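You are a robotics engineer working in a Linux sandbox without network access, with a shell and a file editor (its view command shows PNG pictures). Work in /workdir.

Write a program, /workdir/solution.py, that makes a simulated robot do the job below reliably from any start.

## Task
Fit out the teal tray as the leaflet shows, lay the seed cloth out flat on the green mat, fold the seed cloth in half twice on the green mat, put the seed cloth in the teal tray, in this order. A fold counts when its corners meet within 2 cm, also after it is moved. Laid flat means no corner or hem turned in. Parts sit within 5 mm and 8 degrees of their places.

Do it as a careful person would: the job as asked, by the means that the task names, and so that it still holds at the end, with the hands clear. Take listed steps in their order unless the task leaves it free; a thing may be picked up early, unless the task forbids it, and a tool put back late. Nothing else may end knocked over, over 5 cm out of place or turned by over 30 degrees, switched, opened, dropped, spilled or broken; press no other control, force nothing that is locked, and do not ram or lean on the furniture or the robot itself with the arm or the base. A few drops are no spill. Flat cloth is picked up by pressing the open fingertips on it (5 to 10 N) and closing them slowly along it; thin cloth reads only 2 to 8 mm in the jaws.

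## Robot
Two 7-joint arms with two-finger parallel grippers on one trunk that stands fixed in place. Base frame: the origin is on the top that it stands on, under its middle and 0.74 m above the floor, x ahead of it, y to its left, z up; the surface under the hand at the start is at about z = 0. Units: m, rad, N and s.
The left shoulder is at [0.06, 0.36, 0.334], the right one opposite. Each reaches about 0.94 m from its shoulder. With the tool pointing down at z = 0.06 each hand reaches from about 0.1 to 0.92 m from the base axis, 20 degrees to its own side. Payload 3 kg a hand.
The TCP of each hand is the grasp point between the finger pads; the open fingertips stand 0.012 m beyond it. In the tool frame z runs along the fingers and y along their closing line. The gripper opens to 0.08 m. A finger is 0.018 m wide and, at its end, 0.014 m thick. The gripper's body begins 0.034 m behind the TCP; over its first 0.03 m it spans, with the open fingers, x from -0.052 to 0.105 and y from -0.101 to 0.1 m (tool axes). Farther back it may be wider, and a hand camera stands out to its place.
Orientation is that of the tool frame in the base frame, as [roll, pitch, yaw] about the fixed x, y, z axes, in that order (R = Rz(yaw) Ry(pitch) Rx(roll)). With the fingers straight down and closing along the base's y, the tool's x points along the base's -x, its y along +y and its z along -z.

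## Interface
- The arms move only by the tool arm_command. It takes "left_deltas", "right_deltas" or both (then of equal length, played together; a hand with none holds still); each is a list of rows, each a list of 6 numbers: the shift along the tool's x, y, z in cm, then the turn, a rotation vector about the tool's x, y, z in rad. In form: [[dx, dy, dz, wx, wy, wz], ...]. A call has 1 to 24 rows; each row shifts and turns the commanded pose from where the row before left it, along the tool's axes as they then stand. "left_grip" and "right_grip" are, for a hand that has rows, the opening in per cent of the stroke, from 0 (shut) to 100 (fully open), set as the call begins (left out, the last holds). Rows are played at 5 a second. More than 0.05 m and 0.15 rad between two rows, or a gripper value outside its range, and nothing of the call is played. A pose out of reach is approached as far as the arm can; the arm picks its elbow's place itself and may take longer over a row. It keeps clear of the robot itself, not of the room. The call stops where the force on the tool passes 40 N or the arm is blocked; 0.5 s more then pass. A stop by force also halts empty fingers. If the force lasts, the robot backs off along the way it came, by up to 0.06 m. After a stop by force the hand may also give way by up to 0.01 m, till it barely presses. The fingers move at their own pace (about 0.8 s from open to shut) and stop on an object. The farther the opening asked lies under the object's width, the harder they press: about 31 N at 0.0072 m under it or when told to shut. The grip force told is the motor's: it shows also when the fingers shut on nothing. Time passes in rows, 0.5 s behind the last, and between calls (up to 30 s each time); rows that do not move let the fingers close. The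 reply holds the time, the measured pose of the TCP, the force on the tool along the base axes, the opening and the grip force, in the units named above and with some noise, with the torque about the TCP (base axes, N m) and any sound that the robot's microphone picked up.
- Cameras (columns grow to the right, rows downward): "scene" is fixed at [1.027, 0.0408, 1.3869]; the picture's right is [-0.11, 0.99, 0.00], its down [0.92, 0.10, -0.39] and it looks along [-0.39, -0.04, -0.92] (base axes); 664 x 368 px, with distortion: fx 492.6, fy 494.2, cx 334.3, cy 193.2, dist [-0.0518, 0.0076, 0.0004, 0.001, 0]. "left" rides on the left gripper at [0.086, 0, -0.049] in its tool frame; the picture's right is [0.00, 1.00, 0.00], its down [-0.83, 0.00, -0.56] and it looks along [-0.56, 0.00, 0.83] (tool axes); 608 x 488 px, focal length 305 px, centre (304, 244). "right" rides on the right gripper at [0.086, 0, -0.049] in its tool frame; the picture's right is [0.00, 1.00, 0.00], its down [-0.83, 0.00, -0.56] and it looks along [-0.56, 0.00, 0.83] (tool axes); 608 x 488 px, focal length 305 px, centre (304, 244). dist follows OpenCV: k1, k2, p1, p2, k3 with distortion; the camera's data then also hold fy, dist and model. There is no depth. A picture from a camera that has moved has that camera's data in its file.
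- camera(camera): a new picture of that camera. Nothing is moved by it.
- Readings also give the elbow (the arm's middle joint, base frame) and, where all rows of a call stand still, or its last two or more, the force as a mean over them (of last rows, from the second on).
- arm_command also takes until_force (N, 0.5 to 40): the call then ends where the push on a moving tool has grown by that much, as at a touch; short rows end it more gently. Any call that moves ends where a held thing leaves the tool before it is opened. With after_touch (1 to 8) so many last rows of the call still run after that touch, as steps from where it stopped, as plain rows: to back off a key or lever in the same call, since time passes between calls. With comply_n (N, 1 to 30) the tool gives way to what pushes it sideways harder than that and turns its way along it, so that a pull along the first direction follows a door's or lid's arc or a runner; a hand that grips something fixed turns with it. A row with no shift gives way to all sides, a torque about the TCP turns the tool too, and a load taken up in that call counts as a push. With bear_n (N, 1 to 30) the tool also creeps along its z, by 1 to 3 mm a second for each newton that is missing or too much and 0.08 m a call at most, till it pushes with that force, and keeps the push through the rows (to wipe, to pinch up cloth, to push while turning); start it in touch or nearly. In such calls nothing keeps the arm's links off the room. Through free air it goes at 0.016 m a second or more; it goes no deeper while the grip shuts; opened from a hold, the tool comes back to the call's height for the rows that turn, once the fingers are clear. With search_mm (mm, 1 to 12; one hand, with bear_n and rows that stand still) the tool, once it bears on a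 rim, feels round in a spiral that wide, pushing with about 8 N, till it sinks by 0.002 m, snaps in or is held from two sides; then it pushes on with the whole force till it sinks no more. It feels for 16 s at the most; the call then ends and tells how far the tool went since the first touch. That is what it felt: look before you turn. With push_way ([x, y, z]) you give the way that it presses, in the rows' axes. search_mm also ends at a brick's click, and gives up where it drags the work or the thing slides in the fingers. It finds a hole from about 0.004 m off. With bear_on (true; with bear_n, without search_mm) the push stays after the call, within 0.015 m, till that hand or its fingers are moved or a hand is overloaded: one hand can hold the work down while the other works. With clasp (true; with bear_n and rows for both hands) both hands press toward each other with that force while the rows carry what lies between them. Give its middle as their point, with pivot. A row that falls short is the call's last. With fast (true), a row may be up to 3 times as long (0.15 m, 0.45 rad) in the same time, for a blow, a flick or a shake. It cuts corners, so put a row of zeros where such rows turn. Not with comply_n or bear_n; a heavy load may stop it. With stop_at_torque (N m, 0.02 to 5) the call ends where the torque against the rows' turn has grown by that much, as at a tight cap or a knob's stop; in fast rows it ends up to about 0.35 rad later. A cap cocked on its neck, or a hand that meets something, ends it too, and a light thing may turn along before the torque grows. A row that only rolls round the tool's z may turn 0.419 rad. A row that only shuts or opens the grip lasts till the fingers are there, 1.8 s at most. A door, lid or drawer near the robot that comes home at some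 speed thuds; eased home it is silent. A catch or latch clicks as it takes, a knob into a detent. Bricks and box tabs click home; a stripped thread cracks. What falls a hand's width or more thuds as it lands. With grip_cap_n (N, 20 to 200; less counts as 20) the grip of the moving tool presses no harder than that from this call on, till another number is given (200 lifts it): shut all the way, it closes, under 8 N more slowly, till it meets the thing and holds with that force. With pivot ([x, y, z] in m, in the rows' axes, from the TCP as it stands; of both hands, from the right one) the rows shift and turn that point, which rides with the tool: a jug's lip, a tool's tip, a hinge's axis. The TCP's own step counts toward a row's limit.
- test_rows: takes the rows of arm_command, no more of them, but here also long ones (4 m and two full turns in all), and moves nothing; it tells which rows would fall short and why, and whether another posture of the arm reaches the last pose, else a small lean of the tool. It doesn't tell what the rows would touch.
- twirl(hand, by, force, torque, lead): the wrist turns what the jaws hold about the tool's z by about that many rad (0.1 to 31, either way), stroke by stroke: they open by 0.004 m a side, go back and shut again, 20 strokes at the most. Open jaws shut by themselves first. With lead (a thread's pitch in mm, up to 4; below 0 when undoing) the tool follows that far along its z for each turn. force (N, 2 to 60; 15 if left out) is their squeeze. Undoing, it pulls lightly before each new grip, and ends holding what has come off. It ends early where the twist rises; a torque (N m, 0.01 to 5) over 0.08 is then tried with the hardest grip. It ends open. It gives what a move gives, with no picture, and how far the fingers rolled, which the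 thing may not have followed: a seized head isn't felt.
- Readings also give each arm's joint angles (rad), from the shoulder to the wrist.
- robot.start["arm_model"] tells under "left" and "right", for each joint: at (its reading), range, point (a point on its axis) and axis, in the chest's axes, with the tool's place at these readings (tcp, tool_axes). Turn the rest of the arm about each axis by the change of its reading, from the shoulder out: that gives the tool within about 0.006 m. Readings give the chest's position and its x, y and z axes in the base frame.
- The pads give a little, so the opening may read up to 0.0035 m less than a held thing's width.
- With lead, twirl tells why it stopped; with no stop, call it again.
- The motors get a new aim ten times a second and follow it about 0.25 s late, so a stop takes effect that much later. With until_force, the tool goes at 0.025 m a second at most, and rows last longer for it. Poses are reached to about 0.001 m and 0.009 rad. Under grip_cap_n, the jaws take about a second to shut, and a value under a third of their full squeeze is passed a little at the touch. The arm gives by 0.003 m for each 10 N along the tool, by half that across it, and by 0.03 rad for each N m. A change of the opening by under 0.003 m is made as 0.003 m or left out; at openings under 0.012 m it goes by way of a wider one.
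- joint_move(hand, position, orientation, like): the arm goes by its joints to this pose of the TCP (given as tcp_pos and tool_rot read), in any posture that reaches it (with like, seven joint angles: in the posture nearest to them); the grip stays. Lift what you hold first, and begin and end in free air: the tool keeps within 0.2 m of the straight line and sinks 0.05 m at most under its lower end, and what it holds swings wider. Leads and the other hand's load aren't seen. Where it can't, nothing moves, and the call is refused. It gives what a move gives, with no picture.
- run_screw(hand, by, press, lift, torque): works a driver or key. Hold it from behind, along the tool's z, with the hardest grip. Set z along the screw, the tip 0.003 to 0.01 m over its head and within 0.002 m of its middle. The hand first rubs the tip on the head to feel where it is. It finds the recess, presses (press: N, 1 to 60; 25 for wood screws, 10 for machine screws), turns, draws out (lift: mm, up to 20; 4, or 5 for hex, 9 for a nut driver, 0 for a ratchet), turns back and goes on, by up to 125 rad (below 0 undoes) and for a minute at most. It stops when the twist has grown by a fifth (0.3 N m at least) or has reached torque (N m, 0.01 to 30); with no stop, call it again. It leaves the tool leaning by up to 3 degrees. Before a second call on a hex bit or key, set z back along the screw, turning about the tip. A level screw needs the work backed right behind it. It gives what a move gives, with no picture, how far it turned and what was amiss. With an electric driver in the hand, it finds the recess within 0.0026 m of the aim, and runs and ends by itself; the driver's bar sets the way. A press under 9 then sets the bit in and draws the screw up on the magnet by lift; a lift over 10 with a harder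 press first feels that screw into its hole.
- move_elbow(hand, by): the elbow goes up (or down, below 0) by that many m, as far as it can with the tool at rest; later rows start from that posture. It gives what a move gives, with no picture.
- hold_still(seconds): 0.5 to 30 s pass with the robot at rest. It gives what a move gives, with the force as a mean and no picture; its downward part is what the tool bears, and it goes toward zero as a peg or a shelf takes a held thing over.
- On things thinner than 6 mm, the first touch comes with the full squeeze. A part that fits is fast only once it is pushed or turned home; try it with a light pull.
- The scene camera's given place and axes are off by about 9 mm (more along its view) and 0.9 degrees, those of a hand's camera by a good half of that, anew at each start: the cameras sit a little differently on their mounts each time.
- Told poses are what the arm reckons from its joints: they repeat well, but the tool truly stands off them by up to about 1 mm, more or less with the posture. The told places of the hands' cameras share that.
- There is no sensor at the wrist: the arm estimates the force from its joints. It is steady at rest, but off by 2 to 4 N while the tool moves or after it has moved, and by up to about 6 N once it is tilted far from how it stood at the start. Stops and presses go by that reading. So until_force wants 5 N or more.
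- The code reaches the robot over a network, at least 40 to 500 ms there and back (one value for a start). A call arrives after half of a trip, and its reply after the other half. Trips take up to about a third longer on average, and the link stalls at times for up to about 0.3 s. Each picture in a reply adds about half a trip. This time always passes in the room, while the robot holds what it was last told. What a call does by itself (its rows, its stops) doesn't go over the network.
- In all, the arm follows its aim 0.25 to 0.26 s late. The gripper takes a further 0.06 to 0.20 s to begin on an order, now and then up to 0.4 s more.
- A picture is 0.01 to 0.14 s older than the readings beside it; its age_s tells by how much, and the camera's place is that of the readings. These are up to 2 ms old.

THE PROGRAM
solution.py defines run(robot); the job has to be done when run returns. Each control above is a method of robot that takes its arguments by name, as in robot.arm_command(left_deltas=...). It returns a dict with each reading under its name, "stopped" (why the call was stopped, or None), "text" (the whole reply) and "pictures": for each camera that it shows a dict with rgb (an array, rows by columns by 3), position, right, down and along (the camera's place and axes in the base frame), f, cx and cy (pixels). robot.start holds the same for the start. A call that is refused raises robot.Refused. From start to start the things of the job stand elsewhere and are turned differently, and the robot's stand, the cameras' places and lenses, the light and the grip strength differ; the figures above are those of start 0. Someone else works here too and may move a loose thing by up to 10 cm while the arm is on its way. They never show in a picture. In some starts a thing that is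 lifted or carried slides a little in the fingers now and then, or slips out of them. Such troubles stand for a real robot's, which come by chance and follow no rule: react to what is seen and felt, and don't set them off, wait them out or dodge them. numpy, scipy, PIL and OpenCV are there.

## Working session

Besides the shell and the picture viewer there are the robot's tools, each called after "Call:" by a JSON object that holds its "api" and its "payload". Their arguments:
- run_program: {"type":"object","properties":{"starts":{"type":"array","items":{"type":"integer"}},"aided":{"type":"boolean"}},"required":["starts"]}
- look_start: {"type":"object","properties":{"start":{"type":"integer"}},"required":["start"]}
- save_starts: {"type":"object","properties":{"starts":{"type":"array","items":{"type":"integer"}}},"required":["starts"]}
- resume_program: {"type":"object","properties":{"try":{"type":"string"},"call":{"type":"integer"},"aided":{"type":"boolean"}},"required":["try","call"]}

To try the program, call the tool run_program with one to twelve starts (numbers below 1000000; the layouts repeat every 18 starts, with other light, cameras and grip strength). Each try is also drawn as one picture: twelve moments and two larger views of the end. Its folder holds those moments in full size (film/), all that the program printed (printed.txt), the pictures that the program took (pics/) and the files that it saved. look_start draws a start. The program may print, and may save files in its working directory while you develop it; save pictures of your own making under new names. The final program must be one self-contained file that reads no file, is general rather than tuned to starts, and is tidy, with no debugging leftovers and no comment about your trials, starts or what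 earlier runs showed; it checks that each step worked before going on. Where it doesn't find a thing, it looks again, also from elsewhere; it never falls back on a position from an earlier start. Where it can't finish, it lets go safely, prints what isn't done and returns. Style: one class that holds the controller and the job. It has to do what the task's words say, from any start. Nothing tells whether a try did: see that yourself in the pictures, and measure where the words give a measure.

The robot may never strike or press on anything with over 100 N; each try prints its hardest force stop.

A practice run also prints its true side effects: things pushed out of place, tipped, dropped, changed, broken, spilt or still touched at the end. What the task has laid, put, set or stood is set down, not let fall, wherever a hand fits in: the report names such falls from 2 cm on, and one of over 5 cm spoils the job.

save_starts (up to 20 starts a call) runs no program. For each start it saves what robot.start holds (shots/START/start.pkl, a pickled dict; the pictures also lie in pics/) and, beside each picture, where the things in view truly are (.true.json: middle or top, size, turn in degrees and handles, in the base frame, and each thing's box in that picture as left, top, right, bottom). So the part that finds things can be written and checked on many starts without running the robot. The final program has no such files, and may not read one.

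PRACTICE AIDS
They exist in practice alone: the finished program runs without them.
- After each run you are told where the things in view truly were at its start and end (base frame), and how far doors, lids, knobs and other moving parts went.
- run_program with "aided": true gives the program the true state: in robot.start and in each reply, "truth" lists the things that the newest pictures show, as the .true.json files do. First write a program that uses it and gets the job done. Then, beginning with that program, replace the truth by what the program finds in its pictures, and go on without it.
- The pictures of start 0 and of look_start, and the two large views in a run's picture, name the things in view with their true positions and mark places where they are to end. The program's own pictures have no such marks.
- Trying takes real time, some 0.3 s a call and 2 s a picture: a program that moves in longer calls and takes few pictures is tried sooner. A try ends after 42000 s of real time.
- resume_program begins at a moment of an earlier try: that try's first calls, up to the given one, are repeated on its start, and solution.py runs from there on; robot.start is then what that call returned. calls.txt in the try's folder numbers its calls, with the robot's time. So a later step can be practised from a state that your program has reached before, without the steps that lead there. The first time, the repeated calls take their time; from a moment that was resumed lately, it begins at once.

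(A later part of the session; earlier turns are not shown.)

```bash
cd /workdir && cat src/b_vision.py
```

```text
# ---------------------------------------------------------------- pictures

def make_view(picture, hand, opening):
    """A pinhole view: the picture, and its camera's place and axes as the robot tells them."""
    rgb = np.asarray(picture["rgb"], np.float32)
    f, cx, cy = picture["f"], picture["cx"], picture["cy"]
    if picture.get("dist") is not None:
        lens = np.array([[f, 0, cx], [0, picture.get("fy", f), cy], [0, 0, 1.0]])
        ideal = np.array([[f, 0, cx], [0, f, cy], [0, 0, 1.0]])
        rgb = cv2.undistort(rgb, lens, np.asarray(picture["dist"], float), None, ideal)
    axes = Rotation.from_matrix(np.column_stack([picture[k] for k in ("right", "down", "along")]))
    return SimpleNamespace(hand=hand, opening=opening, rgb=rgb, place=np.asarray(picture["position"], float),
                           axes=axes.as_matrix(), f=f, centre=np.array([cx, cy], float))


def remounted(view, offset):
    """The view with its camera shifted and turned in its own axes."""
    return SimpleNamespace(**{**vars(view), "place": view.place + view.axes @ offset[:3],
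                              "axes": view.axes @ Rotation.from_rotvec(offset[3:]).as_matrix()})


def seen_from_hand(view, p):
    """The view in the upright axes of a hand at a pose."""
    axes = tool_axes(p) @ FLIP
    return SimpleNamespace(**{**vars(view), "place": (view.place - p[:3]) @ axes, "axes": axes.T @ view.axes})


def project(view, points):
    local = (np.asarray(points, float) - view.place) @ view.axes
    return view.centre + view.f * local[..., :2] / np.maximum(local[..., 2:], 1e-4)


def on_plane(view, pixels, z=0.0):
    """Where the rays of some pixels meet a level plane."""
    rays = at((np.asarray(pixels, float) - view.centre) / view.f, 1.0) @ view.axes.T
    return view.place + rays * (z - view.place[2]) / np.minimum(rays[..., 2:], -1e-3)


def sample(image, pixels, fill=0.0):
    pixels = np.clip(pixels, -1e4, 1e4).astype(np.float32)
    return cv2.remap(image, pixels[..., 0], pixels[..., 1], cv2.INTER_LINEAR,
                     borderMode=cv2.BORDER_CONSTANT, borderValue=(fill,) * 4)


def chroma(rgb, blur=1.0):
    """log(G/R) and log(G/B): colour without brightness."""
    logs = np.log(cv2.GaussianBlur(rgb, (0, 0), blur) + 4.0)
    return logs[..., 1] - logs[..., 0], logs[..., 1] - logs[..., 2]


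def mat_mask(rgb):
    red, blue = chroma(rgb, 1.5)
    return (red > 0.1) & (red + blue > 0.25) & (red - blue < 0.46)


def finger_mask(view):
    """The part of a hand's picture where its own fingers can be."""
    v, u = np.indices(view.rgb.shape[:2])
    below = (v - view.centre[1]) / view.f
    rise = ramp(below, 0.3, 0.8)
    aside = np.abs(u - view.centre[0]) / view.f * (0.095 - 0.045 * rise) - view.opening / 2
    return (below > 0.22) & (aside > -0.017) & (aside < 0.022 + 0.008 * rise)


def table_grid(low, high, pitch):
    """The places of the cells of a map of the table."""
    axes = [np.arange(a, b, pitch) for a, b in zip(low, high)]
    return np.stack(np.meshgrid(*axes, indexing="ij"), -1)


def contour_of(mask, grid):
    """The outline of a map's largest patch, in metres, or None."""
    found = cv2.findContours(mask.astype(np.uint8), cv2.RETR_EXTERNAL, cv2.CHAIN_APPROX_NONE)[0]
    if not found:
        return None
    cells = max(found, key=cv2.contourArea)[:, 0]
    return grid[cells[:, 1], cells[:, 0]]


def area_of(polygon):
    return 0.5 * float(cross(polygon, np.roll(polygon, -1, 0)).sum())


def find_edges(view, image, points, tangents, outward, reach, least):
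    """Look across a model's edges for the steepest outward fall of an image (NaN is unseen).

    Returns the pixels found, the edges' normals in the picture, which points found one and which are in view.
    """
    pixels = project(view, points)
    along = unit(project(view, points + 1e-3 * tangents) - pixels)
    normals = along[:, ::-1] * [1, -1]
    normals *= np.sign(((project(view, points + 1e-3 * outward) - pixels) * normals).sum(1))[:, None]
    steps = np.arange(-reach - 2, reach + 2.01, 0.5)
    line = pixels[:, None] + steps[:, None] * normals[:, None]
    profile = np.mean([sample(image, line + k * along[:, None], np.nan) for k in (-2, -1, 0, 1, 2)], 0)
    seen = np.isfinite(profile).all(1)
    profile = cv2.GaussianBlur(np.nan_to_num(profile), (7, 1), 1.2, borderType=cv2.BORDER_REPLICATE)
    fall = profile[:, :-6] - profile[:, 6:]
    best = fall[:, 1:-1].argmax(1) + 1
    before, peak, after = (fall[np.arange(len(best)), best + k] for k in (-1, 0, 1))
    shift = np.clip(0.5 * (before - after) / np.minimum(before - 2 * peak + after, -1e-9), -1, 1)
    found = seen & (peak > least) & (peak >= np.maximum(before, after))
    return pixels + (steps[best + 3] + 0.5 * shift)[:, None] * normals, normals, found, seen


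def fit_edges(model, params, guess, slack, images, reach, least):
    """One round of fitting a model's edges to pictures, looking so many pixels to either side.

    model(params) lists (view, points, tangents, outward) for each image; slack is how far each
    parameter may well be from the guess. Returns the parameters and the share of edge that fits.
    """
    hits = [find_edges(view, image, *edges, reach, least) for (view, *edges), image in zip(model(params), images)]

    def misses(trial):
        return np.concatenate([((project(view, points) - pixels) * normals).sum(1)[found]
                               for (view, points, *_), (pixels, normals, found, _) in zip(model(trial), hits)])

    params = least_squares(lambda trial: np.append(misses(trial), (trial - guess) / slack), params,
                           x_scale=slack, loss="cauchy", f_scale=max(0.5, reach / 4), max_nfev=25).x
    return params, np.sum(np.abs(misses(params)) < 1.2) / max(20, sum(seen.sum() for *_, seen in hits))


def hide_fingers(view, image):
    return np.where(finger_mask(view), np.nan, image).astype(np.float32)


# ---------------------------------------------------------------- the mat and the cameras' mounts

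def locate_mat(views):
    """The mat's middle, turn and size, roughly, or None."""
    grid = table_grid((0.15, -0.6), (0.9, 0.6), 0.003)
    green = np.any([sample(mat_mask(v.rgb).astype(np.float32), project(v, at(grid, 0.0))) > 0.5 for v in views], 0)
    edge = contour_of(cv2.morphologyEx(green.astype(np.uint8), cv2.MORPH_OPEN, np.ones((7, 7))), grid)
    if edge is None or abs(area_of(edge)) < 0.06:
        return None
    centre, size, degrees = cv2.minAreaRect(edge.astype(np.float32))
    return np.array([*centre, wrap(np.radians(degrees), np.pi / 2), np.mean(size)])


def calibrate(views, mat):
    """Find the mat and how each hand's camera truly sits, from views of the mat's edges."""
    gains = {}
    for hand in HANDS:
        green = np.vstack([v.rgb[mat_mask(v.rgb)] for v in views if v.hand == hand])
        logs = np.log(np.median(green, 0) + 4.0)
        red, blue = logs[1] - logs[[0, 2]] - MAT_CHROMA
        gains[hand] = np.exp([red, 0.0, blue]).astype(np.float32)
    images = []
    for view in views:
        rgb = view.rgb * gains[view.hand]
        red, blue = chroma(rgb)
        greenness = (rgb[..., 1] - 0.5 * (rgb[..., 0] + rgb[..., 2])) / np.median(rgb[mat_mask(rgb)][:, 1])
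        other = cv2.dilate(((red > 0.5) | (red < -0.13)).astype(np.uint8), np.ones((3, 3))) > 0
        images.append(hide_fingers(view, np.where(other, np.nan, greenness)))

    def model(params):
        edges = outline(rectangle(params[12:14], params[14], params[15], params[16]), 40, 0.01)
        mounts = dict(zip(HANDS, params[:12].reshape(2, 6)))
        return [(remounted(view, mounts[view.hand]), *edges) for view in views]

    params = guess = np.array([0.0] * 12 + [*mat, mat[3]])
    for reach in (16, 8, 3, 2):
        params, share = fit_edges(model, params, guess, ([0.006] * 3 + [0.012] * 3) * 2 + [0.05] * 5, images, reach, 0.05)
    mounts = dict(zip(HANDS, params[:12].reshape(2, 6)))
    return gains, mounts, np.append(params[12:15], params[15:].mean()), share
```

```bash
cd /workdir && sed -n '76,160p' src/c_parts_vision.py; sed -n '/def survey/,/def see_tray/p' src/e_class.py | tail -n +13
```

```text
def fit_tray(views, guess):
    return fit_thing(lambda eye: box_edges(eye, TRAY, 0.02, tops_only=True), views, [tealness(view) for view in views],
                     guess, [0.01, 0.01, FIXED, 0.05, FIXED, FIXED], (14, 6, 3, 2), 0.15)


def fit_lath(views, images, guess, slack, reaches=(10, 5, 3, 2), size=LATH):
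    return fit_thing(lambda eye: box_edges(eye, size), views, images, guess, slack, reaches, 0.05)


def fit_label(view, guess, slack, sunk):
    """Fit the label, of whose pointed stake so much is out of sight."""
    def edges_from(eye):
        edges = np.concatenate([box_edges(eye, PLATE), box_edges(eye, STAKE, 0.002, (0.0, 0.0, STAKE[2] / 2 - PLATE_HEIGHT))], 1)
        aside, up = np.abs(edges[0, :, 1]), edges[0, :, 2] + PLATE_HEIGHT
        joint = (np.abs(up - STAKE[2]) < 0.001) & (aside < STAKE[1] / 2 + 0.001)
        edges[0, up < 0.001, 1] *= 0.3
        return edges[:, ~joint & (np.abs(up - 0.004) > 0.003) & (up > sunk - 0.001)]

    return fit_thing(edges_from, [view], [whiteness(view)], guess, slack, (14, 7, 4, 2), 0.15)


def locate_tray(views, grid):
    """The tray's place, or None."""
    votes = [np.where(yellowness(view) > 0.3, np.nan, 2 * ramp(tealness(view), 0.2, 0.5) - 1) for view in views]
    score, guess = find_box({TRAY[2] / 2: mean_map(views, votes, grid, 0.025)}, grid, TRAY, 45)
    place, share = fit_tray(views, guess)
    return place if score > -0.45 and share > 0.4 else None


def locate_pocket(view, tray):
    """The middle of the pocket's dark slot, or None if it is not about where the tray has it."""
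    cells = table_grid((-0.0065, -0.0125), (0.0065, 0.0125), 0.00025)
    spots = tray[:2] + (POCKET + cells) @ turned(tray[3])[:2, :2].T
    green = sample(np.ascontiguousarray(view.rgb[..., 1]), project(view, at(spots, POCKET_THROAT)))
    light = cv2.blur(green, (57, 11))[5:-5, 28:-28]
    if light.min() > 0.6 * np.median(green):
        return None
    return spots[5:-5, 28:-28].reshape(-1, 2)[light.argmin()]


def locate_board(views, grid):
    """The place of the board that the parts come on, or None."""
    images = [brownness(view) for view in views]
    score, guess = find_box({BOARD[2] / 2: mean_map(views, images, grid, BOARD[2])}, grid, BOARD, 90)
    place, _ = fit_thing(lambda eye: box_edges(eye, BOARD, 0.01), views, images, guess,
                         [0.005, 0.005, FIXED, 0.03, FIXED, FIXED], (8, 3), 0.2)
    return place if score > 0.5 else None


def locate_laths(views, grid, allowed, seats):
    """The places of up to four laths, the clearest first; seats are places where they may well be."""
    images = [yellowness(view) for view in views]
    maps = {z: allowed * mean_map(views, [ramp(image, 0.3, 0.45) for image in images], grid, z) for z in (0.008, 0.022, 0.036)}
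    laths = []
    for _ in range(4):
        score, guess = find_box(maps, grid, LATH, 90)
        if score < 0.22:
            break
        fits = [fit_lath(views, images, seat, [0.003, 0.003, 0.002, 0.02, 0.02, 0.1], (5, 3, 2))
                for seat in seats if np.linalg.norm((seat - guess)[:2]) < 0.02]
        if not fits or fits[0][1] < 0.5:
            fits += [fit_lath(views, images, [*guess[:5], roll], [0.01, 0.01, 0.008, 0.05, 0.06, 0.3])
                     for roll in (0.0, -0.7, 0.7, np.pi / 2)]
        place, share = max(fits, key=lambda fit: fit[1] - 0.06 * abs(np.sin(fit[0][5])))
        if share > 0.3:
            place[2] = max(place[2] + 0.001, np.abs(turned(*place[3:])[2, 1:]) @ LATH[1:] / 2)
            laths.append(np.append(place[:5], wrap(place[5], np.pi)))
        left = 1 - covered(grid - guess[:2], guess[3], LATH + 0.022, 0.004)
        maps = {z: level * left for z, level in maps.items()}
    return laths


def lath_ends(lath):
    return lath[:3] + np.outer([-1, 1], turned(*lath[3:])[:, 0]) * LATH[0] / 2


def slot_of(lath, tray):
    """The slot that a lath sits in, or None."""
    ends = (lath_ends(lath) - at(tray, TRAY_FLOOR + LATH[2] / 2)) @ turned(tray[3])
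    slot = min(SLOTS, key=lambda across: abs(across - ends[:, 1].mean()))
    seated = np.abs(ends[:, 1] - slot).max() < 0.004 and abs(ends[:, 0].mean()) < 0.008 and ends[:, 2].max() < 0.009
    return slot if seated and abs(lath[5]) < 0.5 else None
```

```bash
cd /workdir && wc -l src/*.py dev/fold2.py dev/stow.py dev/dbg.py dev/r_*.py && cat src/a_head.py
```

```text
   172 src/a_head.py
   167 src/b_vision.py
   160 src/c_parts_vision.py
   225 src/d_cloth_vision.py
   230 src/e_class.py
   333 src/f_parts.py
   417 src/g_cloth.py
    49 src/h_job.py
    34 dev/fold2.py
    46 dev/stow.py
   137 dev/dbg.py
     1 dev/r_all.py
     6 dev/r_cloth.py
     5 dev/r_flat.py
    13 dev/r_parts.py
    44 dev/r_pinch.py
  2039 total
"""Fit out the sprouting tray, lay the seed cloth flat, fold it twice and put it in the tray."""
from contextlib import suppress
from itertools import combinations, product
from types import SimpleNamespace

import cv2
import numpy as np
from scipy.optimize import least_squares
from scipy.spatial.transform import Rotation

HANDS = ("left", "right")
SIDE = {"left": 1.0, "right": -1.0}
OTHER = {"left": "right", "right": "left"}
UP = np.array([0.0, 0.0, 1.0])

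# The hand, in its tool frame (m).
TIP = 0.012
STROKE = 0.08
CAMERA_MOUNT = np.array([0.086, 0.0, -0.049])
FLIP = np.diag([-1.0, 1.0, -1.0])
HAND_BOXES = (((-0.034, -0.101, -0.12), (0.034, 0.101, -0.034)),
              ((-0.052, -0.025, -0.12), (0.105, 0.025, -0.034)))
# From the shoulder to the wrist: any nearer, and the elbow swings back to the wall.
REACH = (0.35, 0.79)
SAFE_HEIGHT = 0.17
# Nearer to its shoulder than this, an arm is too stiff to press gently on the table.
STIFF_RANGE = 0.425

# The things of the job (m).
CLOTH = 0.313
LAYER = 0.0012
TRAY = np.array([0.229, 0.229, 0.031])
TRAY_FLOOR = 0.004
SLOTS = (0.078, 0.026, -0.026, -0.078)
POCKET = np.array([-0.1218, 0.0])
POCKET_FLOOR = 0.012
POCKET_THROAT = 0.0295
BOARD = np.array([0.3, 0.2, 0.008])
RIBS = (-0.04, 0.1)
HOLDER = np.array([-0.1395, 0.03])
LATH = np.array([0.218, 0.024, 0.012])
PLATE = np.array([0.002, 0.056, 0.032])
STAKE = np.array([0.002, 0.014, 0.05])
PLATE_HEIGHT = STAKE[2] + PLATE[2] / 2

# A pinch across a hem: how far inside it the inner fingertip stands, and the opening (m).
HEM_DEPTH = 0.034
HEM_OPENING = 0.044
# The same for a pinch across the spine of the folded cloth.
SPINE_DEPTH = 0.06
SPINE_OPENING = 0.068
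# How far inside a hem the shut fingers stand as they begin to smooth it out.
SWEEP_DEPTH = 0.085

# The second fold is gripped so far ahead of its hem's middle, and two layers read at least so thick (m).
FOLD_ASIDE = 0.01
TWO_LAYERS = 0.002

STEPS = ("fit out the tray", "lay the cloth flat", "fold the cloth twice", "put the cloth in the tray")
# How often a thing is tried: failures in a row, rounds of looking for laths, passes and
# sweeps in laying the cloth flat, and fresh starts with the cloth.
GIVE_UP = 4
ROUNDS = 16
PASSES = 24
SWEEPS = 6
FRESH_STARTS = 5

# The mat's colour as log(G/R), log(G/B); every picture is balanced to it.
MAT_CHROMA = np.array([0.27, 0.16])


# ---------------------------------------------------------------- geometry

def unit(v):
    v = np.asarray(v, float)
    return v / np.maximum(np.linalg.norm(v, axis=-1, keepdims=True), 1e-12)


def wrap(angle, period=2 * np.pi):
    return (angle + period / 2) % period - period / 2


def ramp(values, low, high):
    return np.clip((values - low) / (high - low), 0, 1)


def heading(v):
    return float(np.arctan2(v[1], v[0]))


def way(angle):
    return np.array([np.cos(angle), np.sin(angle)])


def cross(a, b):
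    return a[..., 0] * b[..., 1] - a[..., 1] * b[..., 0]


def at(xy, z):
    xy = np.asarray(xy, float)[..., :2]
    return np.concatenate([xy, np.broadcast_to(z, xy.shape[:-1])[..., None]], -1)


def turned(yaw, pitch=0.0, roll=0.0):
    return Rotation.from_euler("xyz", [roll, pitch, yaw]).as_matrix()


def pose(xy, z, yaw, pitch=0.0, roll=0.0):
    """A hand's pose: fingers down, the camera behind them as seen along yaw.

    Pitch swings the fingertips ahead and roll swings them to the left. Yaw is not wrapped.
    """
    return np.array([xy[0], xy[1], z, yaw, pitch, roll], float)


def leaning(xy, z, yaw, lean):
    """A pose whose fingertips are swung away from the robot, whatever its yaw."""
    return pose(xy, z, yaw, lean * np.cos(yaw), -lean * np.sin(yaw))


def tool_axes(p):
    return Rotation.from_euler("yxz", [-p[4], p[5], p[3]]).as_matrix() @ FLIP


def raised(p, by):
    return p + [0, 0, by, 0, 0, 0]


def shifted(p, by):
    return p + [by[0], by[1], 0, 0, 0, 0]


def left_of(v):
    return np.array([-v[1], v[0]])


def beside(place, offset, z):
    """The upright place at an offset in a thing's own level axes."""
    return pose(place[:2] + turned(place[3])[:2, :2] @ offset, z, place[3])


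def bringing(held, goal):
    """The hand's pose that has a thing at a goal, given the thing's place in the hand's upright axes."""
    p = pose(goal, goal[2], goal[3] - held[3], held[4] - goal[4], goal[5])
    p[:3] -= tool_axes(p) @ FLIP @ held[:3]
    return p


def camera_pose(xy, z, yaw, pitch=0.0, roll=0.0):
    """The pose that puts a hand's camera at a point."""
    p = pose(xy, z, yaw, pitch, roll)
    p[:3] -= tool_axes(p) @ CAMERA_MOUNT
    return p


def outline(corners, spacing, inset=0.0):
    """Points along a level polygon (anticlockwise), with their tangents and outward normals."""
    points, tangents = [], []
    for a, b in zip(corners, np.roll(corners, -1, 0)):
        length = np.linalg.norm(b - a)
        steps = np.linspace(inset, length - inset, spacing)[:, None]
        points.append(a + steps * unit(b - a))
        tangents.append(np.tile(unit(b - a), (spacing, 1)))
    tangents = np.vstack(tangents)
    return np.vstack(points), tangents, np.cross(tangents, UP)


def rectangle(centre, yaw, length, width, z=0.0):
    signs = np.array([[-1, -1], [1, -1], [1, 1], [-1, 1]])
    return at(np.asarray(centre)[:2] + (signs * [length / 2, width / 2]) @ turned(yaw)[:2, :2].T, z)
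```

```bash
cd /workdir && cat src/g_cloth.py
```

```text
    # ------------------------------------------------------------ handling the cloth

    def watch_pose(self, hand):
        return camera_pose(self.mat[:2] + [0.0, 0.2 * SIDE[hand]], 0.41, -SIDE[hand] * np.pi / 2, -0.05)

    def rest_pose(self, hand):
        return pose(self.mat[:2] + [-0.05, 0.38 * SIDE[hand]], 0.3, -SIDE[hand] * np.pi / 2)

    def apart(self, hand, p=None):
        """A pose above a low one, and to the hand's own side of it: the way on which two hands pass each other."""
        p = self.aim[hand] if p is None else p
        return pose(p[:2] + [0.0, 0.1 * SIDE[hand]], 0.22, *p[3:]) if p[2] < 0.2 else p

    def see_cloth(self):
        self.move({hand: [self.apart(hand), self.watch_pose(hand)] for hand in HANDS}, opening=STROKE)
        views = [self.look(hand) for hand in HANDS]
        self.unwind()
        self.leaflet = locate_leaflet(views, self.mat) or self.leaflet
        edge = cloth_outline(views, self.mat, self.leaflet)
        if edge is None:
            raise Trouble("the cloth was not found")
        return edge

    def can_press(self, hand, p, opening):
        on_table = np.abs(p[1] - self.mat[1]) < 0.2 and p[0] < self.mat[0] + 0.2
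        return (on_table and in_reach(hand, p) and np.linalg.norm(p[:2] - shoulder(hand)) > STIFF_RANGE
                and self.room_at(p, opening) > 0.003)

    def can_pinch(self, grips):
        """Whether both hands can make their pinches at once."""
        gap = min(gap_between(*(grips[hand].stages[k][0] for hand in HANDS)) for k in (0, -1))
        return gap > 0.015 and all(self.can_press(hand, grip.pose, grip.opening) for hand, grip in grips.items())

    def grips_at(self, hand, edge, tip):
        """The ways in which a hand can pinch a tip of the cloth, each with a cost."""
        grips = []
        for sign in (1, -1):
            near, hem, far = edge[(tip.index + sign * np.array([4, 10, 22])) % len(edge)]
            inward = sign * left_of(unit(far - near))
            width = chord(edge, hem, inward)
            for yaw in heading(far - near) + np.pi * np.arange(-2, 3):
                grips.append((0.0, hem_grip(hem, inward, yaw) if width > 0.03 else
                              plain_grip(hem + inward * width / 2, yaw, edge)))
        for yaw in heading(tip.inward) + np.pi * np.arange(-2, 3):
            grips.append((0.5 * (tip.angle > 75), plain_grip(tip.point + 0.022 * tip.inward, yaw, edge)))
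        return [(cost + sum(0.6 for p in self.misses if np.linalg.norm((p - grip.pose)[:4] * [1, 1, 0, 0.03]) < 0.012), grip)
                for cost, grip in grips if self.can_press(hand, grip.pose, grip.opening)]

    def press(self, poses, force):
        """Bring the fingertips down from just above their poses until they press on the cloth."""
        self.move(poses, step=0.013)
        self.stay(poses, 6, bear_n=force)
        LOG('pressed', self)

    def gather(self, grips, force):
        """Press the open fingertips on the cloth, close them slowly along it and lift a little."""
        pressing = {hand: grip for hand, grip in grips.items() if not grip.astride}
        for hand in grips.keys() - pressing.keys():
            self.lower(hand, raised(grips[hand].pose, -0.0088), 0.008)
            self.stay([hand], 1, opening=0.0)
        if pressing:
            self.press({hand: grip.pose for hand, grip in pressing.items()}, force)
        for stage in zip(*(grip.stages[1:] for grip in pressing.values())):
            if self.move({hand: pose(p, self.aim[hand][2], *p[3:]) for hand, (p, _) in zip(pressing, stage)}, step=0.0112, rest=1,
                         bear_n=force, **{hand + "_grip": 100 * gap / STROKE for hand, (_, gap) in zip(pressing, stage)}):
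                break
        LOG('pinch', self)
        self.move({hand: raised(self.aim[hand], 0.015) for hand in grips}, opening=0.0, rest=1)
        LOG('lifted', self)

    def pinch(self, grips, force=8, least=0.0008, tries=1):
        """Pinch the cloth up with one hand or both; returns whether they hold enough of it."""
        self.move({hand: [self.apart(hand, grips[hand].pose), raised(grips[hand].pose, 0.12)] if hand in grips
                   else [self.rest_pose(hand)] * 2 for hand in HANDS})
        missed = grips
        for _ in range(tries):
            self.move({hand: raised(grip.pose, 0.025) for hand, grip in missed.items()}, rest=1,
                      **{hand + "_grip": 100 * grip.opening / STROKE for hand, grip in missed.items()})
            self.gather(missed, force)
            missed = {hand: grip for hand, grip in grips.items() if self.width(hand) < least}
            if not missed:
                return True
        self.misses += [grip.pose for grip in missed.values()]
        self.let_go(grips)
        return False

    def let_go(self, hands, lift=0.1):
        self.stay(hands, 1, opening=0.03)
        self.move({hand: raised(self.aim[hand], lift) for hand in hands}, rest=1)

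    def sweep(self, hem, outward):
        """Smooth a hem out to a point: one finger pins the cloth while the opening jaws slide the other over it."""
        options = [(abs(yaw - self.aim[hand][3]) + 8 * np.linalg.norm(hem - self.aim[hand][:2]), hand, stroke_to(hem, outward, yaw))
                   for hand in HANDS for yaw in heading(outward) + np.pi * np.arange(-2.5, 3)]
        options = [(cost, hand, stroke) for cost, hand, stroke in options if all(self.can_press(hand, *stage) for stage in stroke)]
        if not options:
            NOTE('   no sweep', hem, outward)
            return
        _, hand, stroke = min(options, key=lambda option: option[0])
        start = stroke[0][0]
        self.rise([OTHER[hand]])
        self.move({OTHER[hand]: self.rest_pose(OTHER[hand])})
        self.move({hand: [pose(self.aim[hand], max(self.aim[hand][2], 0.12), *self.aim[hand][3:]), raised(start, 0.1), raised(start, 0.035)]}, opening=0.0)
        self.press({hand: raised(start, 0.009)}, 6)
        for p, opening in stroke[1:]:
            self.move({hand: pose(p, self.aim[hand][2], *p[3:])}, step=0.0135, rest=1, opening=opening, bear_n=6)
        LOG('swept', self, [hand])
        self.move({hand: raised(self.aim[hand], 0.04)}, rest=1)

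    # ------------------------------------------------------------ laying the cloth flat

    def choose_tip(self, edge):
        """The grip for one hand on the tip that sticks out most."""
        options = [(cost - 12 * np.linalg.norm(tip.point - edge.mean(0)) - 4 * tip.point[0] + 0.01 * tip.angle
                    + 0.4 * (way(grip.pose[3]) @ tip.inward < 0) + 0.1 * abs(grip.pose[3] + SIDE[hand] * 2.3)
                    - 6 * SIDE[hand] * self.mat[1], hand, grip)
                   for tip in cloth_tips(edge) for hand in HANDS for cost, grip in self.grips_at(hand, edge, tip)]
        if not options:
            raise Trouble("no part of the cloth can be reached")
        _, hand, grip = min(options, key=lambda option: option[0])
        return {hand: grip}

    def choose_pair(self, edge, held):
        """The grips for both hands on the most promising two tips, or None."""
        pairs = [(pair_worth(edge, a, b, held), a, b) for a, b in combinations(cloth_tips(edge), 2)]
        best, choice = 0.25, None
        for worth, a, b in sorted(pairs, key=lambda pair: -pair[0]):
            for on_left, on_right in ((a, b), (b, a)) if worth > best else ():
                swing = wrap(np.pi / 2 - heading(on_left.point - on_right.point))
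                for (cost_l, left), (cost_r, right) in product(self.grips_at("left", edge, on_left),
                                                               self.grips_at("right", edge, on_right)):
                    askew = abs(left.pose[3] + swing + np.pi / 2) + abs(right.pose[3] + swing - np.pi / 2)
                    score = worth - 0.3 * (cost_l + cost_r) - 0.07 * askew - 0.03 * abs(swing)
                    if score > best and abs(swing) < 2.0 and self.can_pinch({"left": left, "right": right}):
                        best, choice = score, {"left": left, "right": right}
        return choice

    def whole_hem(self, shape):
        """The grips for both hands near the ends of a straight hem of full length, or None."""
        options = []
        for k, order, insets in product(range(4), (1, -1), product((0.02, 0.035, 0.05, 0.065), repeat=2)):
            along, length = unit(shape.sides[k]), shape.lengths[k]
            swing = wrap(np.pi / 2 - heading(order * along))
            askew = np.abs(unit(shape.sides[[k - 1, (k + 1) % 4]]) @ along).sum()
            if abs(length - CLOTH) < 0.018 and shape.dents[k][0] < 0.02 and askew < 0.45 and abs(swing) < 2.0:
                grips = {hand: hem_grip(shape.corners[k] + (length / 2 + order * SIDE[hand] * (length / 2 - inset)) * along,
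                                        left_of(along), -swing - SIDE[hand] * np.pi / 2) for hand, inset in zip(HANDS, insets)}
                options.append((askew + 0.2 * abs(swing) + 5 * sum(insets), grips))
        return next((grips for _, grips in sorted(options, key=lambda option: option[0]) if self.can_pinch(grips)), None)

    def trail(self, hand):
        """Let the cloth hang from one hand, and trail it across the mat; returns where it was let go."""
        side, mat = SIDE[hand], self.mat[:2]
        yaw = -side * 2.6
        self.move({OTHER[hand]: self.rest_pose(OTHER[hand])})
        start, end = mat + [0.18, 0.16 * side], mat + [-0.08, -0.15 * side]
        self.carry({hand: [raised(self.aim[hand], 0.04), pose(mat, 0.3, yaw), leaning(start, 0.43, yaw, 0.25)]}, rest=3)
        self.carry({hand: [pose(end + 0.15 * (start - end), 0.05, yaw), pose(end, 0.028, -side * np.pi)]}, step=0.03)
        self.let_go([hand])
        return [end]

    def spread(self):
        """Let the cloth hang taut between both hands, and draw it on to the mat; returns where it was let go.

        It is drawn in over the table's edge, which keeps the trailing hem from tucking under.
        """
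        left, right = self.aim["left"], self.aim["right"]
        middle, span = (left[:2] + right[:2]) / 2, np.linalg.norm(left[:2] - right[:2])
        start = heading(left - right)
        swing = wrap(np.pi / 2 - start)
        askew = {hand: np.clip(self.aim[hand][3] + swing + SIDE[hand] * np.pi / 2, -1.5, 1.5) for hand in HANDS}

        def line(ahead, z, width, share, lean=0.0):
            return {hand: leaning(self.mat[:2] + [ahead, SIDE[hand] * width / 2], z,
                                  share * askew[hand] - SIDE[hand] * np.pi / 2, lean) for hand in HANDS}

        share = next((k for k in (1.0, 0.7, 0.4) if gap_between(*line(0.0, 0.4, span, k).values()) > 0.03), 0.0)
        top = line(0.03, 0.38, span, share)
        self.carry({hand: [pose(middle + k * (self.mat[:2] + [0.03, 0.0] - middle) + SIDE[hand] * span / 2 * way(start + k * swing),
                                0.03 + 0.35 * k ** 0.7, self.aim[hand][3] + k * (top[hand][3] - self.aim[hand][3]))
                           for k in (0.03, 0.25, 0.5, 0.75, 1.0)] for hand in HANDS})
        LOG('up', self)
        self.carry(line(0.03, 0.38, 1.4 * CLOTH, share), step=0.01, until_force=5)
        LOG('stretched', self)
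        span = min(self.aim["left"][1] - self.aim["right"][1] - 0.005, CLOTH + 0.015)
        ends = product(np.arange(-0.105 if span < CLOTH else -0.045, -0.04, 0.005), (0.0, -0.15, -0.3))
        end, lean = next(((ahead, lean) for ahead, lean in ends
                          if min(map(self.room_at, line(ahead, 0.018, span, share, lean).values())) > 0.008), (-0.04, 0.0))
        self.carry(line(0.25, 0.34, span, share, 0.35), step=0.025, rest=2)
        self.carry({hand: [line(ahead, z, span, share, tilt)[hand]
                           for ahead, z, tilt in ((0.25, 0.24, 0.35), (0.2, 0.17, 0.35), (end + 0.06, 0.045, 0.0))]
                    for hand in HANDS}, step=0.025)
        self.carry(line(end, 0.018, span, share, lean), step=0.015)
        LOG('laid', self)
        held = [self.aim[hand][:2] for hand in HANDS]
        self.let_go(HANDS, 0.13)
        return held

    def smooth(self, edge):
        """Sweep out the rolled hems and corners of an open cloth, as long as that helps; returns its outline after that."""
        tried, areas = [], []
        for _ in range(SWEEPS):
            shape = shape_of(edge)
            areas.append(shape.area)
            flaws = [(hem, outward) for hem, outward in flaws_of(shape)
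                     if not any(np.linalg.norm(hem - old) < 0.06 and outward @ old_way > 0.9 for old, old_way in tried)]
            if not flaws or not is_open(shape) or lies_flat(shape) or (len(areas) > 4 and areas[-1] < areas[-5] + 0.01):
                break
            SHOW(self, edge, {'left': stroke_to(*flaws[0], heading(flaws[0][1]) + np.pi / 2)[-1][0]}, 'sweep')
            tried.append(flaws[0])
            self.sweep(*flaws[0])
            edge = self.see_cloth()
        return edge

    def lay_flat(self):
        """Open the cloth out pass by pass; returns its outline once it lies flat."""
        held, areas = [], []
        for _ in range(PASSES):
            edge = self.smooth(self.see_cloth())
            shape = shape_of(edge)
            if lies_flat(shape):
                SHOW(self, edge, {}, 'FLAT')
                return edge
            areas.append(shape.area)
            stuck = len(areas) > 7 or (len(areas) > 3 and max(areas[-4:]) < min(0.65, areas[-4] + 0.05))
            grips = self.whole_hem(shape) if shape.area > 0.7 and not stuck and not self.misses else None
            grips = grips or (self.choose_pair(edge, held) if shape.area > 0.19 and not stuck else None)
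            grips = grips or self.choose_tip(edge)
            SHOW(self, edge, {h: g.pose for h, g in grips.items()})
            if not self.pinch(grips):
                continue
            self.misses = []
            try:
                held = self.spread() if len(grips) == 2 else self.trail(*grips)
            except Slip:
                LOG('slip', self)
                held = self.recover_cloth()
            if len(held) < 2:
                areas = []
        raise Trouble("the cloth would not lie flat")

    def recover_cloth(self):
        """After a slip, trail the cloth out with a hand that still holds it."""
        holding = sorted((hand for hand in HANDS if self.holds(hand) and self.width(hand) < 0.02), key=self.width)
        if holding:
            self.stay([hand for hand in HANDS if hand != holding[0]], 1, opening=STROKE)
            try:
                return self.trail(holding[0])
            except Slip:
                pass
        self.let_go(HANDS)
        return []

    # ------------------------------------------------------------ folding the cloth

    def fold_once(self, edge):
        """Lift the cloth by both ends of its middle line till the halves hang together, and draw it on to the mat.

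        Returns whether the hands got hold of it.
        """
        corners = hem_crossings(edge)
        left, right = (hem_of(corners, SIDE[hand] * np.pi / 2).middle for hand in HANDS)
        middle, line = (left + right) / 2, heading(left - right)
        reach = (edge[np.abs(cross(way(line), edge - middle)) < 0.015] - middle) @ way(line)
        middle, span = middle + (reach.max() + reach.min()) / 2 * way(line), np.ptp(reach) - 0.04

        def through(*stops):
            return {hand: [leaning(self.mat[:2] + [ahead, SIDE[hand] * span / 2], z, -SIDE[hand] * np.pi / 2, lean)
                           for ahead, z, lean in stops] for hand in HANDS}

        grips = {hand: plain_grip(middle + SIDE[hand] * span / 2 * way(line), line - np.pi * (hand == "left")) for hand in HANDS}
        SHOW(self, edge, {h: g.pose for h, g in grips.items()}, 'fold')
        if not self.can_pinch(grips):
            raise Trouble("the cloth lies out of reach for the first fold")
        if not self.pinch(grips, tries=3):
            return False
        CN(self, 'pinched')
        self.carry({hand: raised(self.aim[hand], 0.06) for hand in HANDS}, step=0.015)
        self.carry(through((0.12, 0.2, 0.0), (0.25, 0.19, 0.3), (0.25, 0.11, 0.3)), step=0.02, rest=2)
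        CN(self, 'up')
        self.carry(through((0.2, 0.075, 0.3), (0.02, 0.035, 0.0), (-0.035, 0.022, 0.0)), step=0.015)
        CN(self, 'laid')
        self.let_go(HANDS)
        return True

    def fold_again(self, edge, hand):
        """Take a hand's end of the folded cloth by its middle, lay it on the other end and smooth it out.

        Returns whether the hand got hold of both layers.
        """
        side, corners = SIDE[hand], four_corners(edge)
        near = hem_of(corners, side * np.pi / 2)
        half = np.linalg.norm(near.middle - hem_of(corners, -side * np.pi / 2).middle) / 2

        def over(hem, facing, inside, z):
            ahead = facing - side * np.pi / 2
            return pose(hem.middle - inside * way(facing) + FOLD_ASIDE * way(ahead), TIP + z, ahead)

        start = over(near, near.facing, 0.0, 0.0)
        grip = hem_grip(start[:2], -way(near.facing), start[3], thickness=0.0016)
        SHOW(self, edge, {hand: grip.pose}, 'fold')
        if not self.can_press(hand, grip.pose, grip.opening):
            raise Trouble("the cloth lies out of reach for the second fold")
        if not self.pinch({hand: grip}, least=TWO_LAYERS):
            self.sweep(start[:2], way(near.facing))
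            return False
        CN(self, 'pinched')
        flap = half - HEM_DEPTH
        self.carry({hand: [over(near, near.facing, half - (flap - 0.004) * np.cos(a), 0.85 * flap * np.sin(a) + 0.005)
                           for a in np.radians((30, 60, 90, 112, 135))]}, step=0.02, rest=1)
        outward = -way(near.facing)
        rest = cloth_outline([self.look(hand)], self.mat, self.leaflet, (self.aim[hand][:2] + 0.035 * outward, outward))
        if rest is None:
            raise Trouble("the cloth's other end was not seen")
        far = hem_of(four_corners(rest), near.facing - np.pi)
        NOTE('   far', np.round(far.middle * 1000), round(far.facing, 3), round(far.length, 3), 'near', np.round(near.middle * 1000), round(near.facing, 3))
        CN(self, 'over', 0, False)
        self.carry({hand: [over(far, far.facing + np.pi, -HEM_DEPTH - short, z) for short, z in ((0.017, 0.04), (0.002, 0.008))]},
                   step=0.012, rest=1)
        LOG('laid', self); CN(self, 'laid')
        self.let_go([hand], 0.04)
        CN(self, 'open')
        for aside in (FOLD_ASIDE, 0.025 - far.length / 2, far.length / 2 - 0.022):
            self.sweep(far.middle + side * aside * left_of(way(far.facing)), way(far.facing))
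            CN(self, 'swept')
        return True

    def fold(self, edge):
        """Fold the flat cloth twice; returns its outline.

        A cloth that is out of square has its lower layer standing out at one end after the first fold.
        That end is turned over, since the lower layer has the longer way round the second fold.
        """
        hand = "right" if skew_of(edge) > 0 else "left"
        NOTE('   skew %.1f' % (1000 * skew_of(edge)), hand)
        for folds, make in ((1, self.fold_once), (2, lambda half: self.fold_again(half, hand))):
            for _ in range(GIVE_UP):
                made = make(edge)
                edge = self.see_cloth()
                CN(self, 'FOLDED' if made else 'MISSED', 0, False)
                if made:
                    break
            if not is_folded(edge, folds):
                SHOW(self, edge, {}, 'BAD')
                raise Trouble("a fold did not come out square")
        SHOW(self, edge, {}, 'stack')
        return edge

    # ------------------------------------------------------------ putting the cloth in the tray

    def stow(self):
        """Take the folded cloth by its spine, which faces the tray, and draw it in over the rim."""
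        hand = "left"
        for _ in range(GIVE_UP):
            self.see_tray(hand)
            edge = self.see_cloth()
            spine = hem_of(four_corners(edge), np.pi / 2)
            outward = way(spine.facing)
            near = edge[np.abs(cross(outward, edge - spine.middle)) < 0.015] - spine.middle
            grip = hem_grip(spine.middle + (near @ outward).max() * outward, -outward, spine.facing - np.pi / 2,
                            SPINE_DEPTH, SPINE_OPENING, 0.004, 0.009)
            if self.can_press(hand, grip.pose, grip.opening) and self.pinch({hand: grip}, 10):
                break
        else:
            raise Trouble("the folded cloth could not be picked up")
        CN(self, 'spine'); SNAP(self, 'spine', [hand])

        def in_tray(across, z):
            return beside(self.tray, (0.008, across), TIP + z)

        start = shifted(raised(self.aim[hand], 0.03), 0.03 * outward)
        self.carry({hand: [start, in_tray(-0.16, 0.055)]}, step=0.015)
        CN(self, 'turned')
        self.carry({hand: [in_tray(-0.08, 0.055)]}, step=0.015, rest=1)
        self.tray_stayed(hand)
        self.carry({hand: [in_tray(-0.02, 0.048), in_tray(0.027, 0.027)]}, step=0.015)
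        LOG('stowed', self); CN(self, 'stowed'); SNAP(self, 'stowed', [hand])
        self.move({hand: in_tray(0.057, 0.027)}, step=0.008, opening=SPINE_OPENING, rest=1)
        CN(self, 'opened'); SNAP(self, 'opened', [hand])
        self.move({hand: raised(self.aim[hand], 0.14)})
        edge = self.see_cloth_in_tray()
        CN(self, 'END', 0, False); self._views = self._views[-1:] * 2; SHOW(self, edge, {}, 'end', 0.25)
        if edge is None or np.abs((edge - self.tray[:2]) @ turned(self.tray[3])[:2, :2]).max() > TRAY[0] / 2 - 0.008:
            raise Trouble("the cloth does not lie within the tray")
        NOTE('   in tray', is_folded(edge, 2))
        CORNERVIEW(self, 'left', edge, 0.016)

    def see_cloth_in_tray(self):
        """The outline of what lies of the cloth over the tray, or None."""
        self.move({"left": self.aim["left"]}, opening=STROKE)
        self.see_tray("left")
        self.travel("left", camera_pose(beside(self.tray, (0.0, 0.02), 0.0), 0.3, self.tray[3] - np.pi / 2, -0.3))
        return outline_in_tray(self.look("left"), self.tray)

    def unfold(self):
        """Take the cloth by its top layer, wherever it lies, and trail it out on the mat."""
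        if any(0.0008 < self.width(hand) < 0.02 for hand in HANDS) and self.recover_cloth():
            return
        for attempt in range(GIVE_UP):
            edge = self.see_cloth_in_tray()
            if edge is not None and area_of(edge) > 0.012:
                seat = min(SLOTS[1:3], key=lambda slot: abs(slot + 0.026 - cross(way(self.tray[3]), edge.mean(0) - self.tray[:2])))
                hand, place = "left", beside(self.tray, (0.04 - 0.02 * attempt, seat), 0.0)
                grip = plain_grip(place, self.tray[3] - np.pi / 2)
                grip.pose[2] += TRAY_FLOOR + LATH[2] + 0.006
            else:
                edge = self.see_cloth()
                corner = edge[np.argmax(edge @ way(-np.pi / 4))]
                hand, place = "right", corner + (0.04 + 0.015 * attempt) * unit(edge.mean(0) - corner)
                grip = plain_grip(place, np.pi / 2)
                if not self.can_press(hand, grip.pose, grip.opening):
                    return
            if self.pinch({hand: grip}):
                self.move({hand: raised(self.aim[hand], 0.2)}, step=0.025)
                self.recover_cloth()
                return
```

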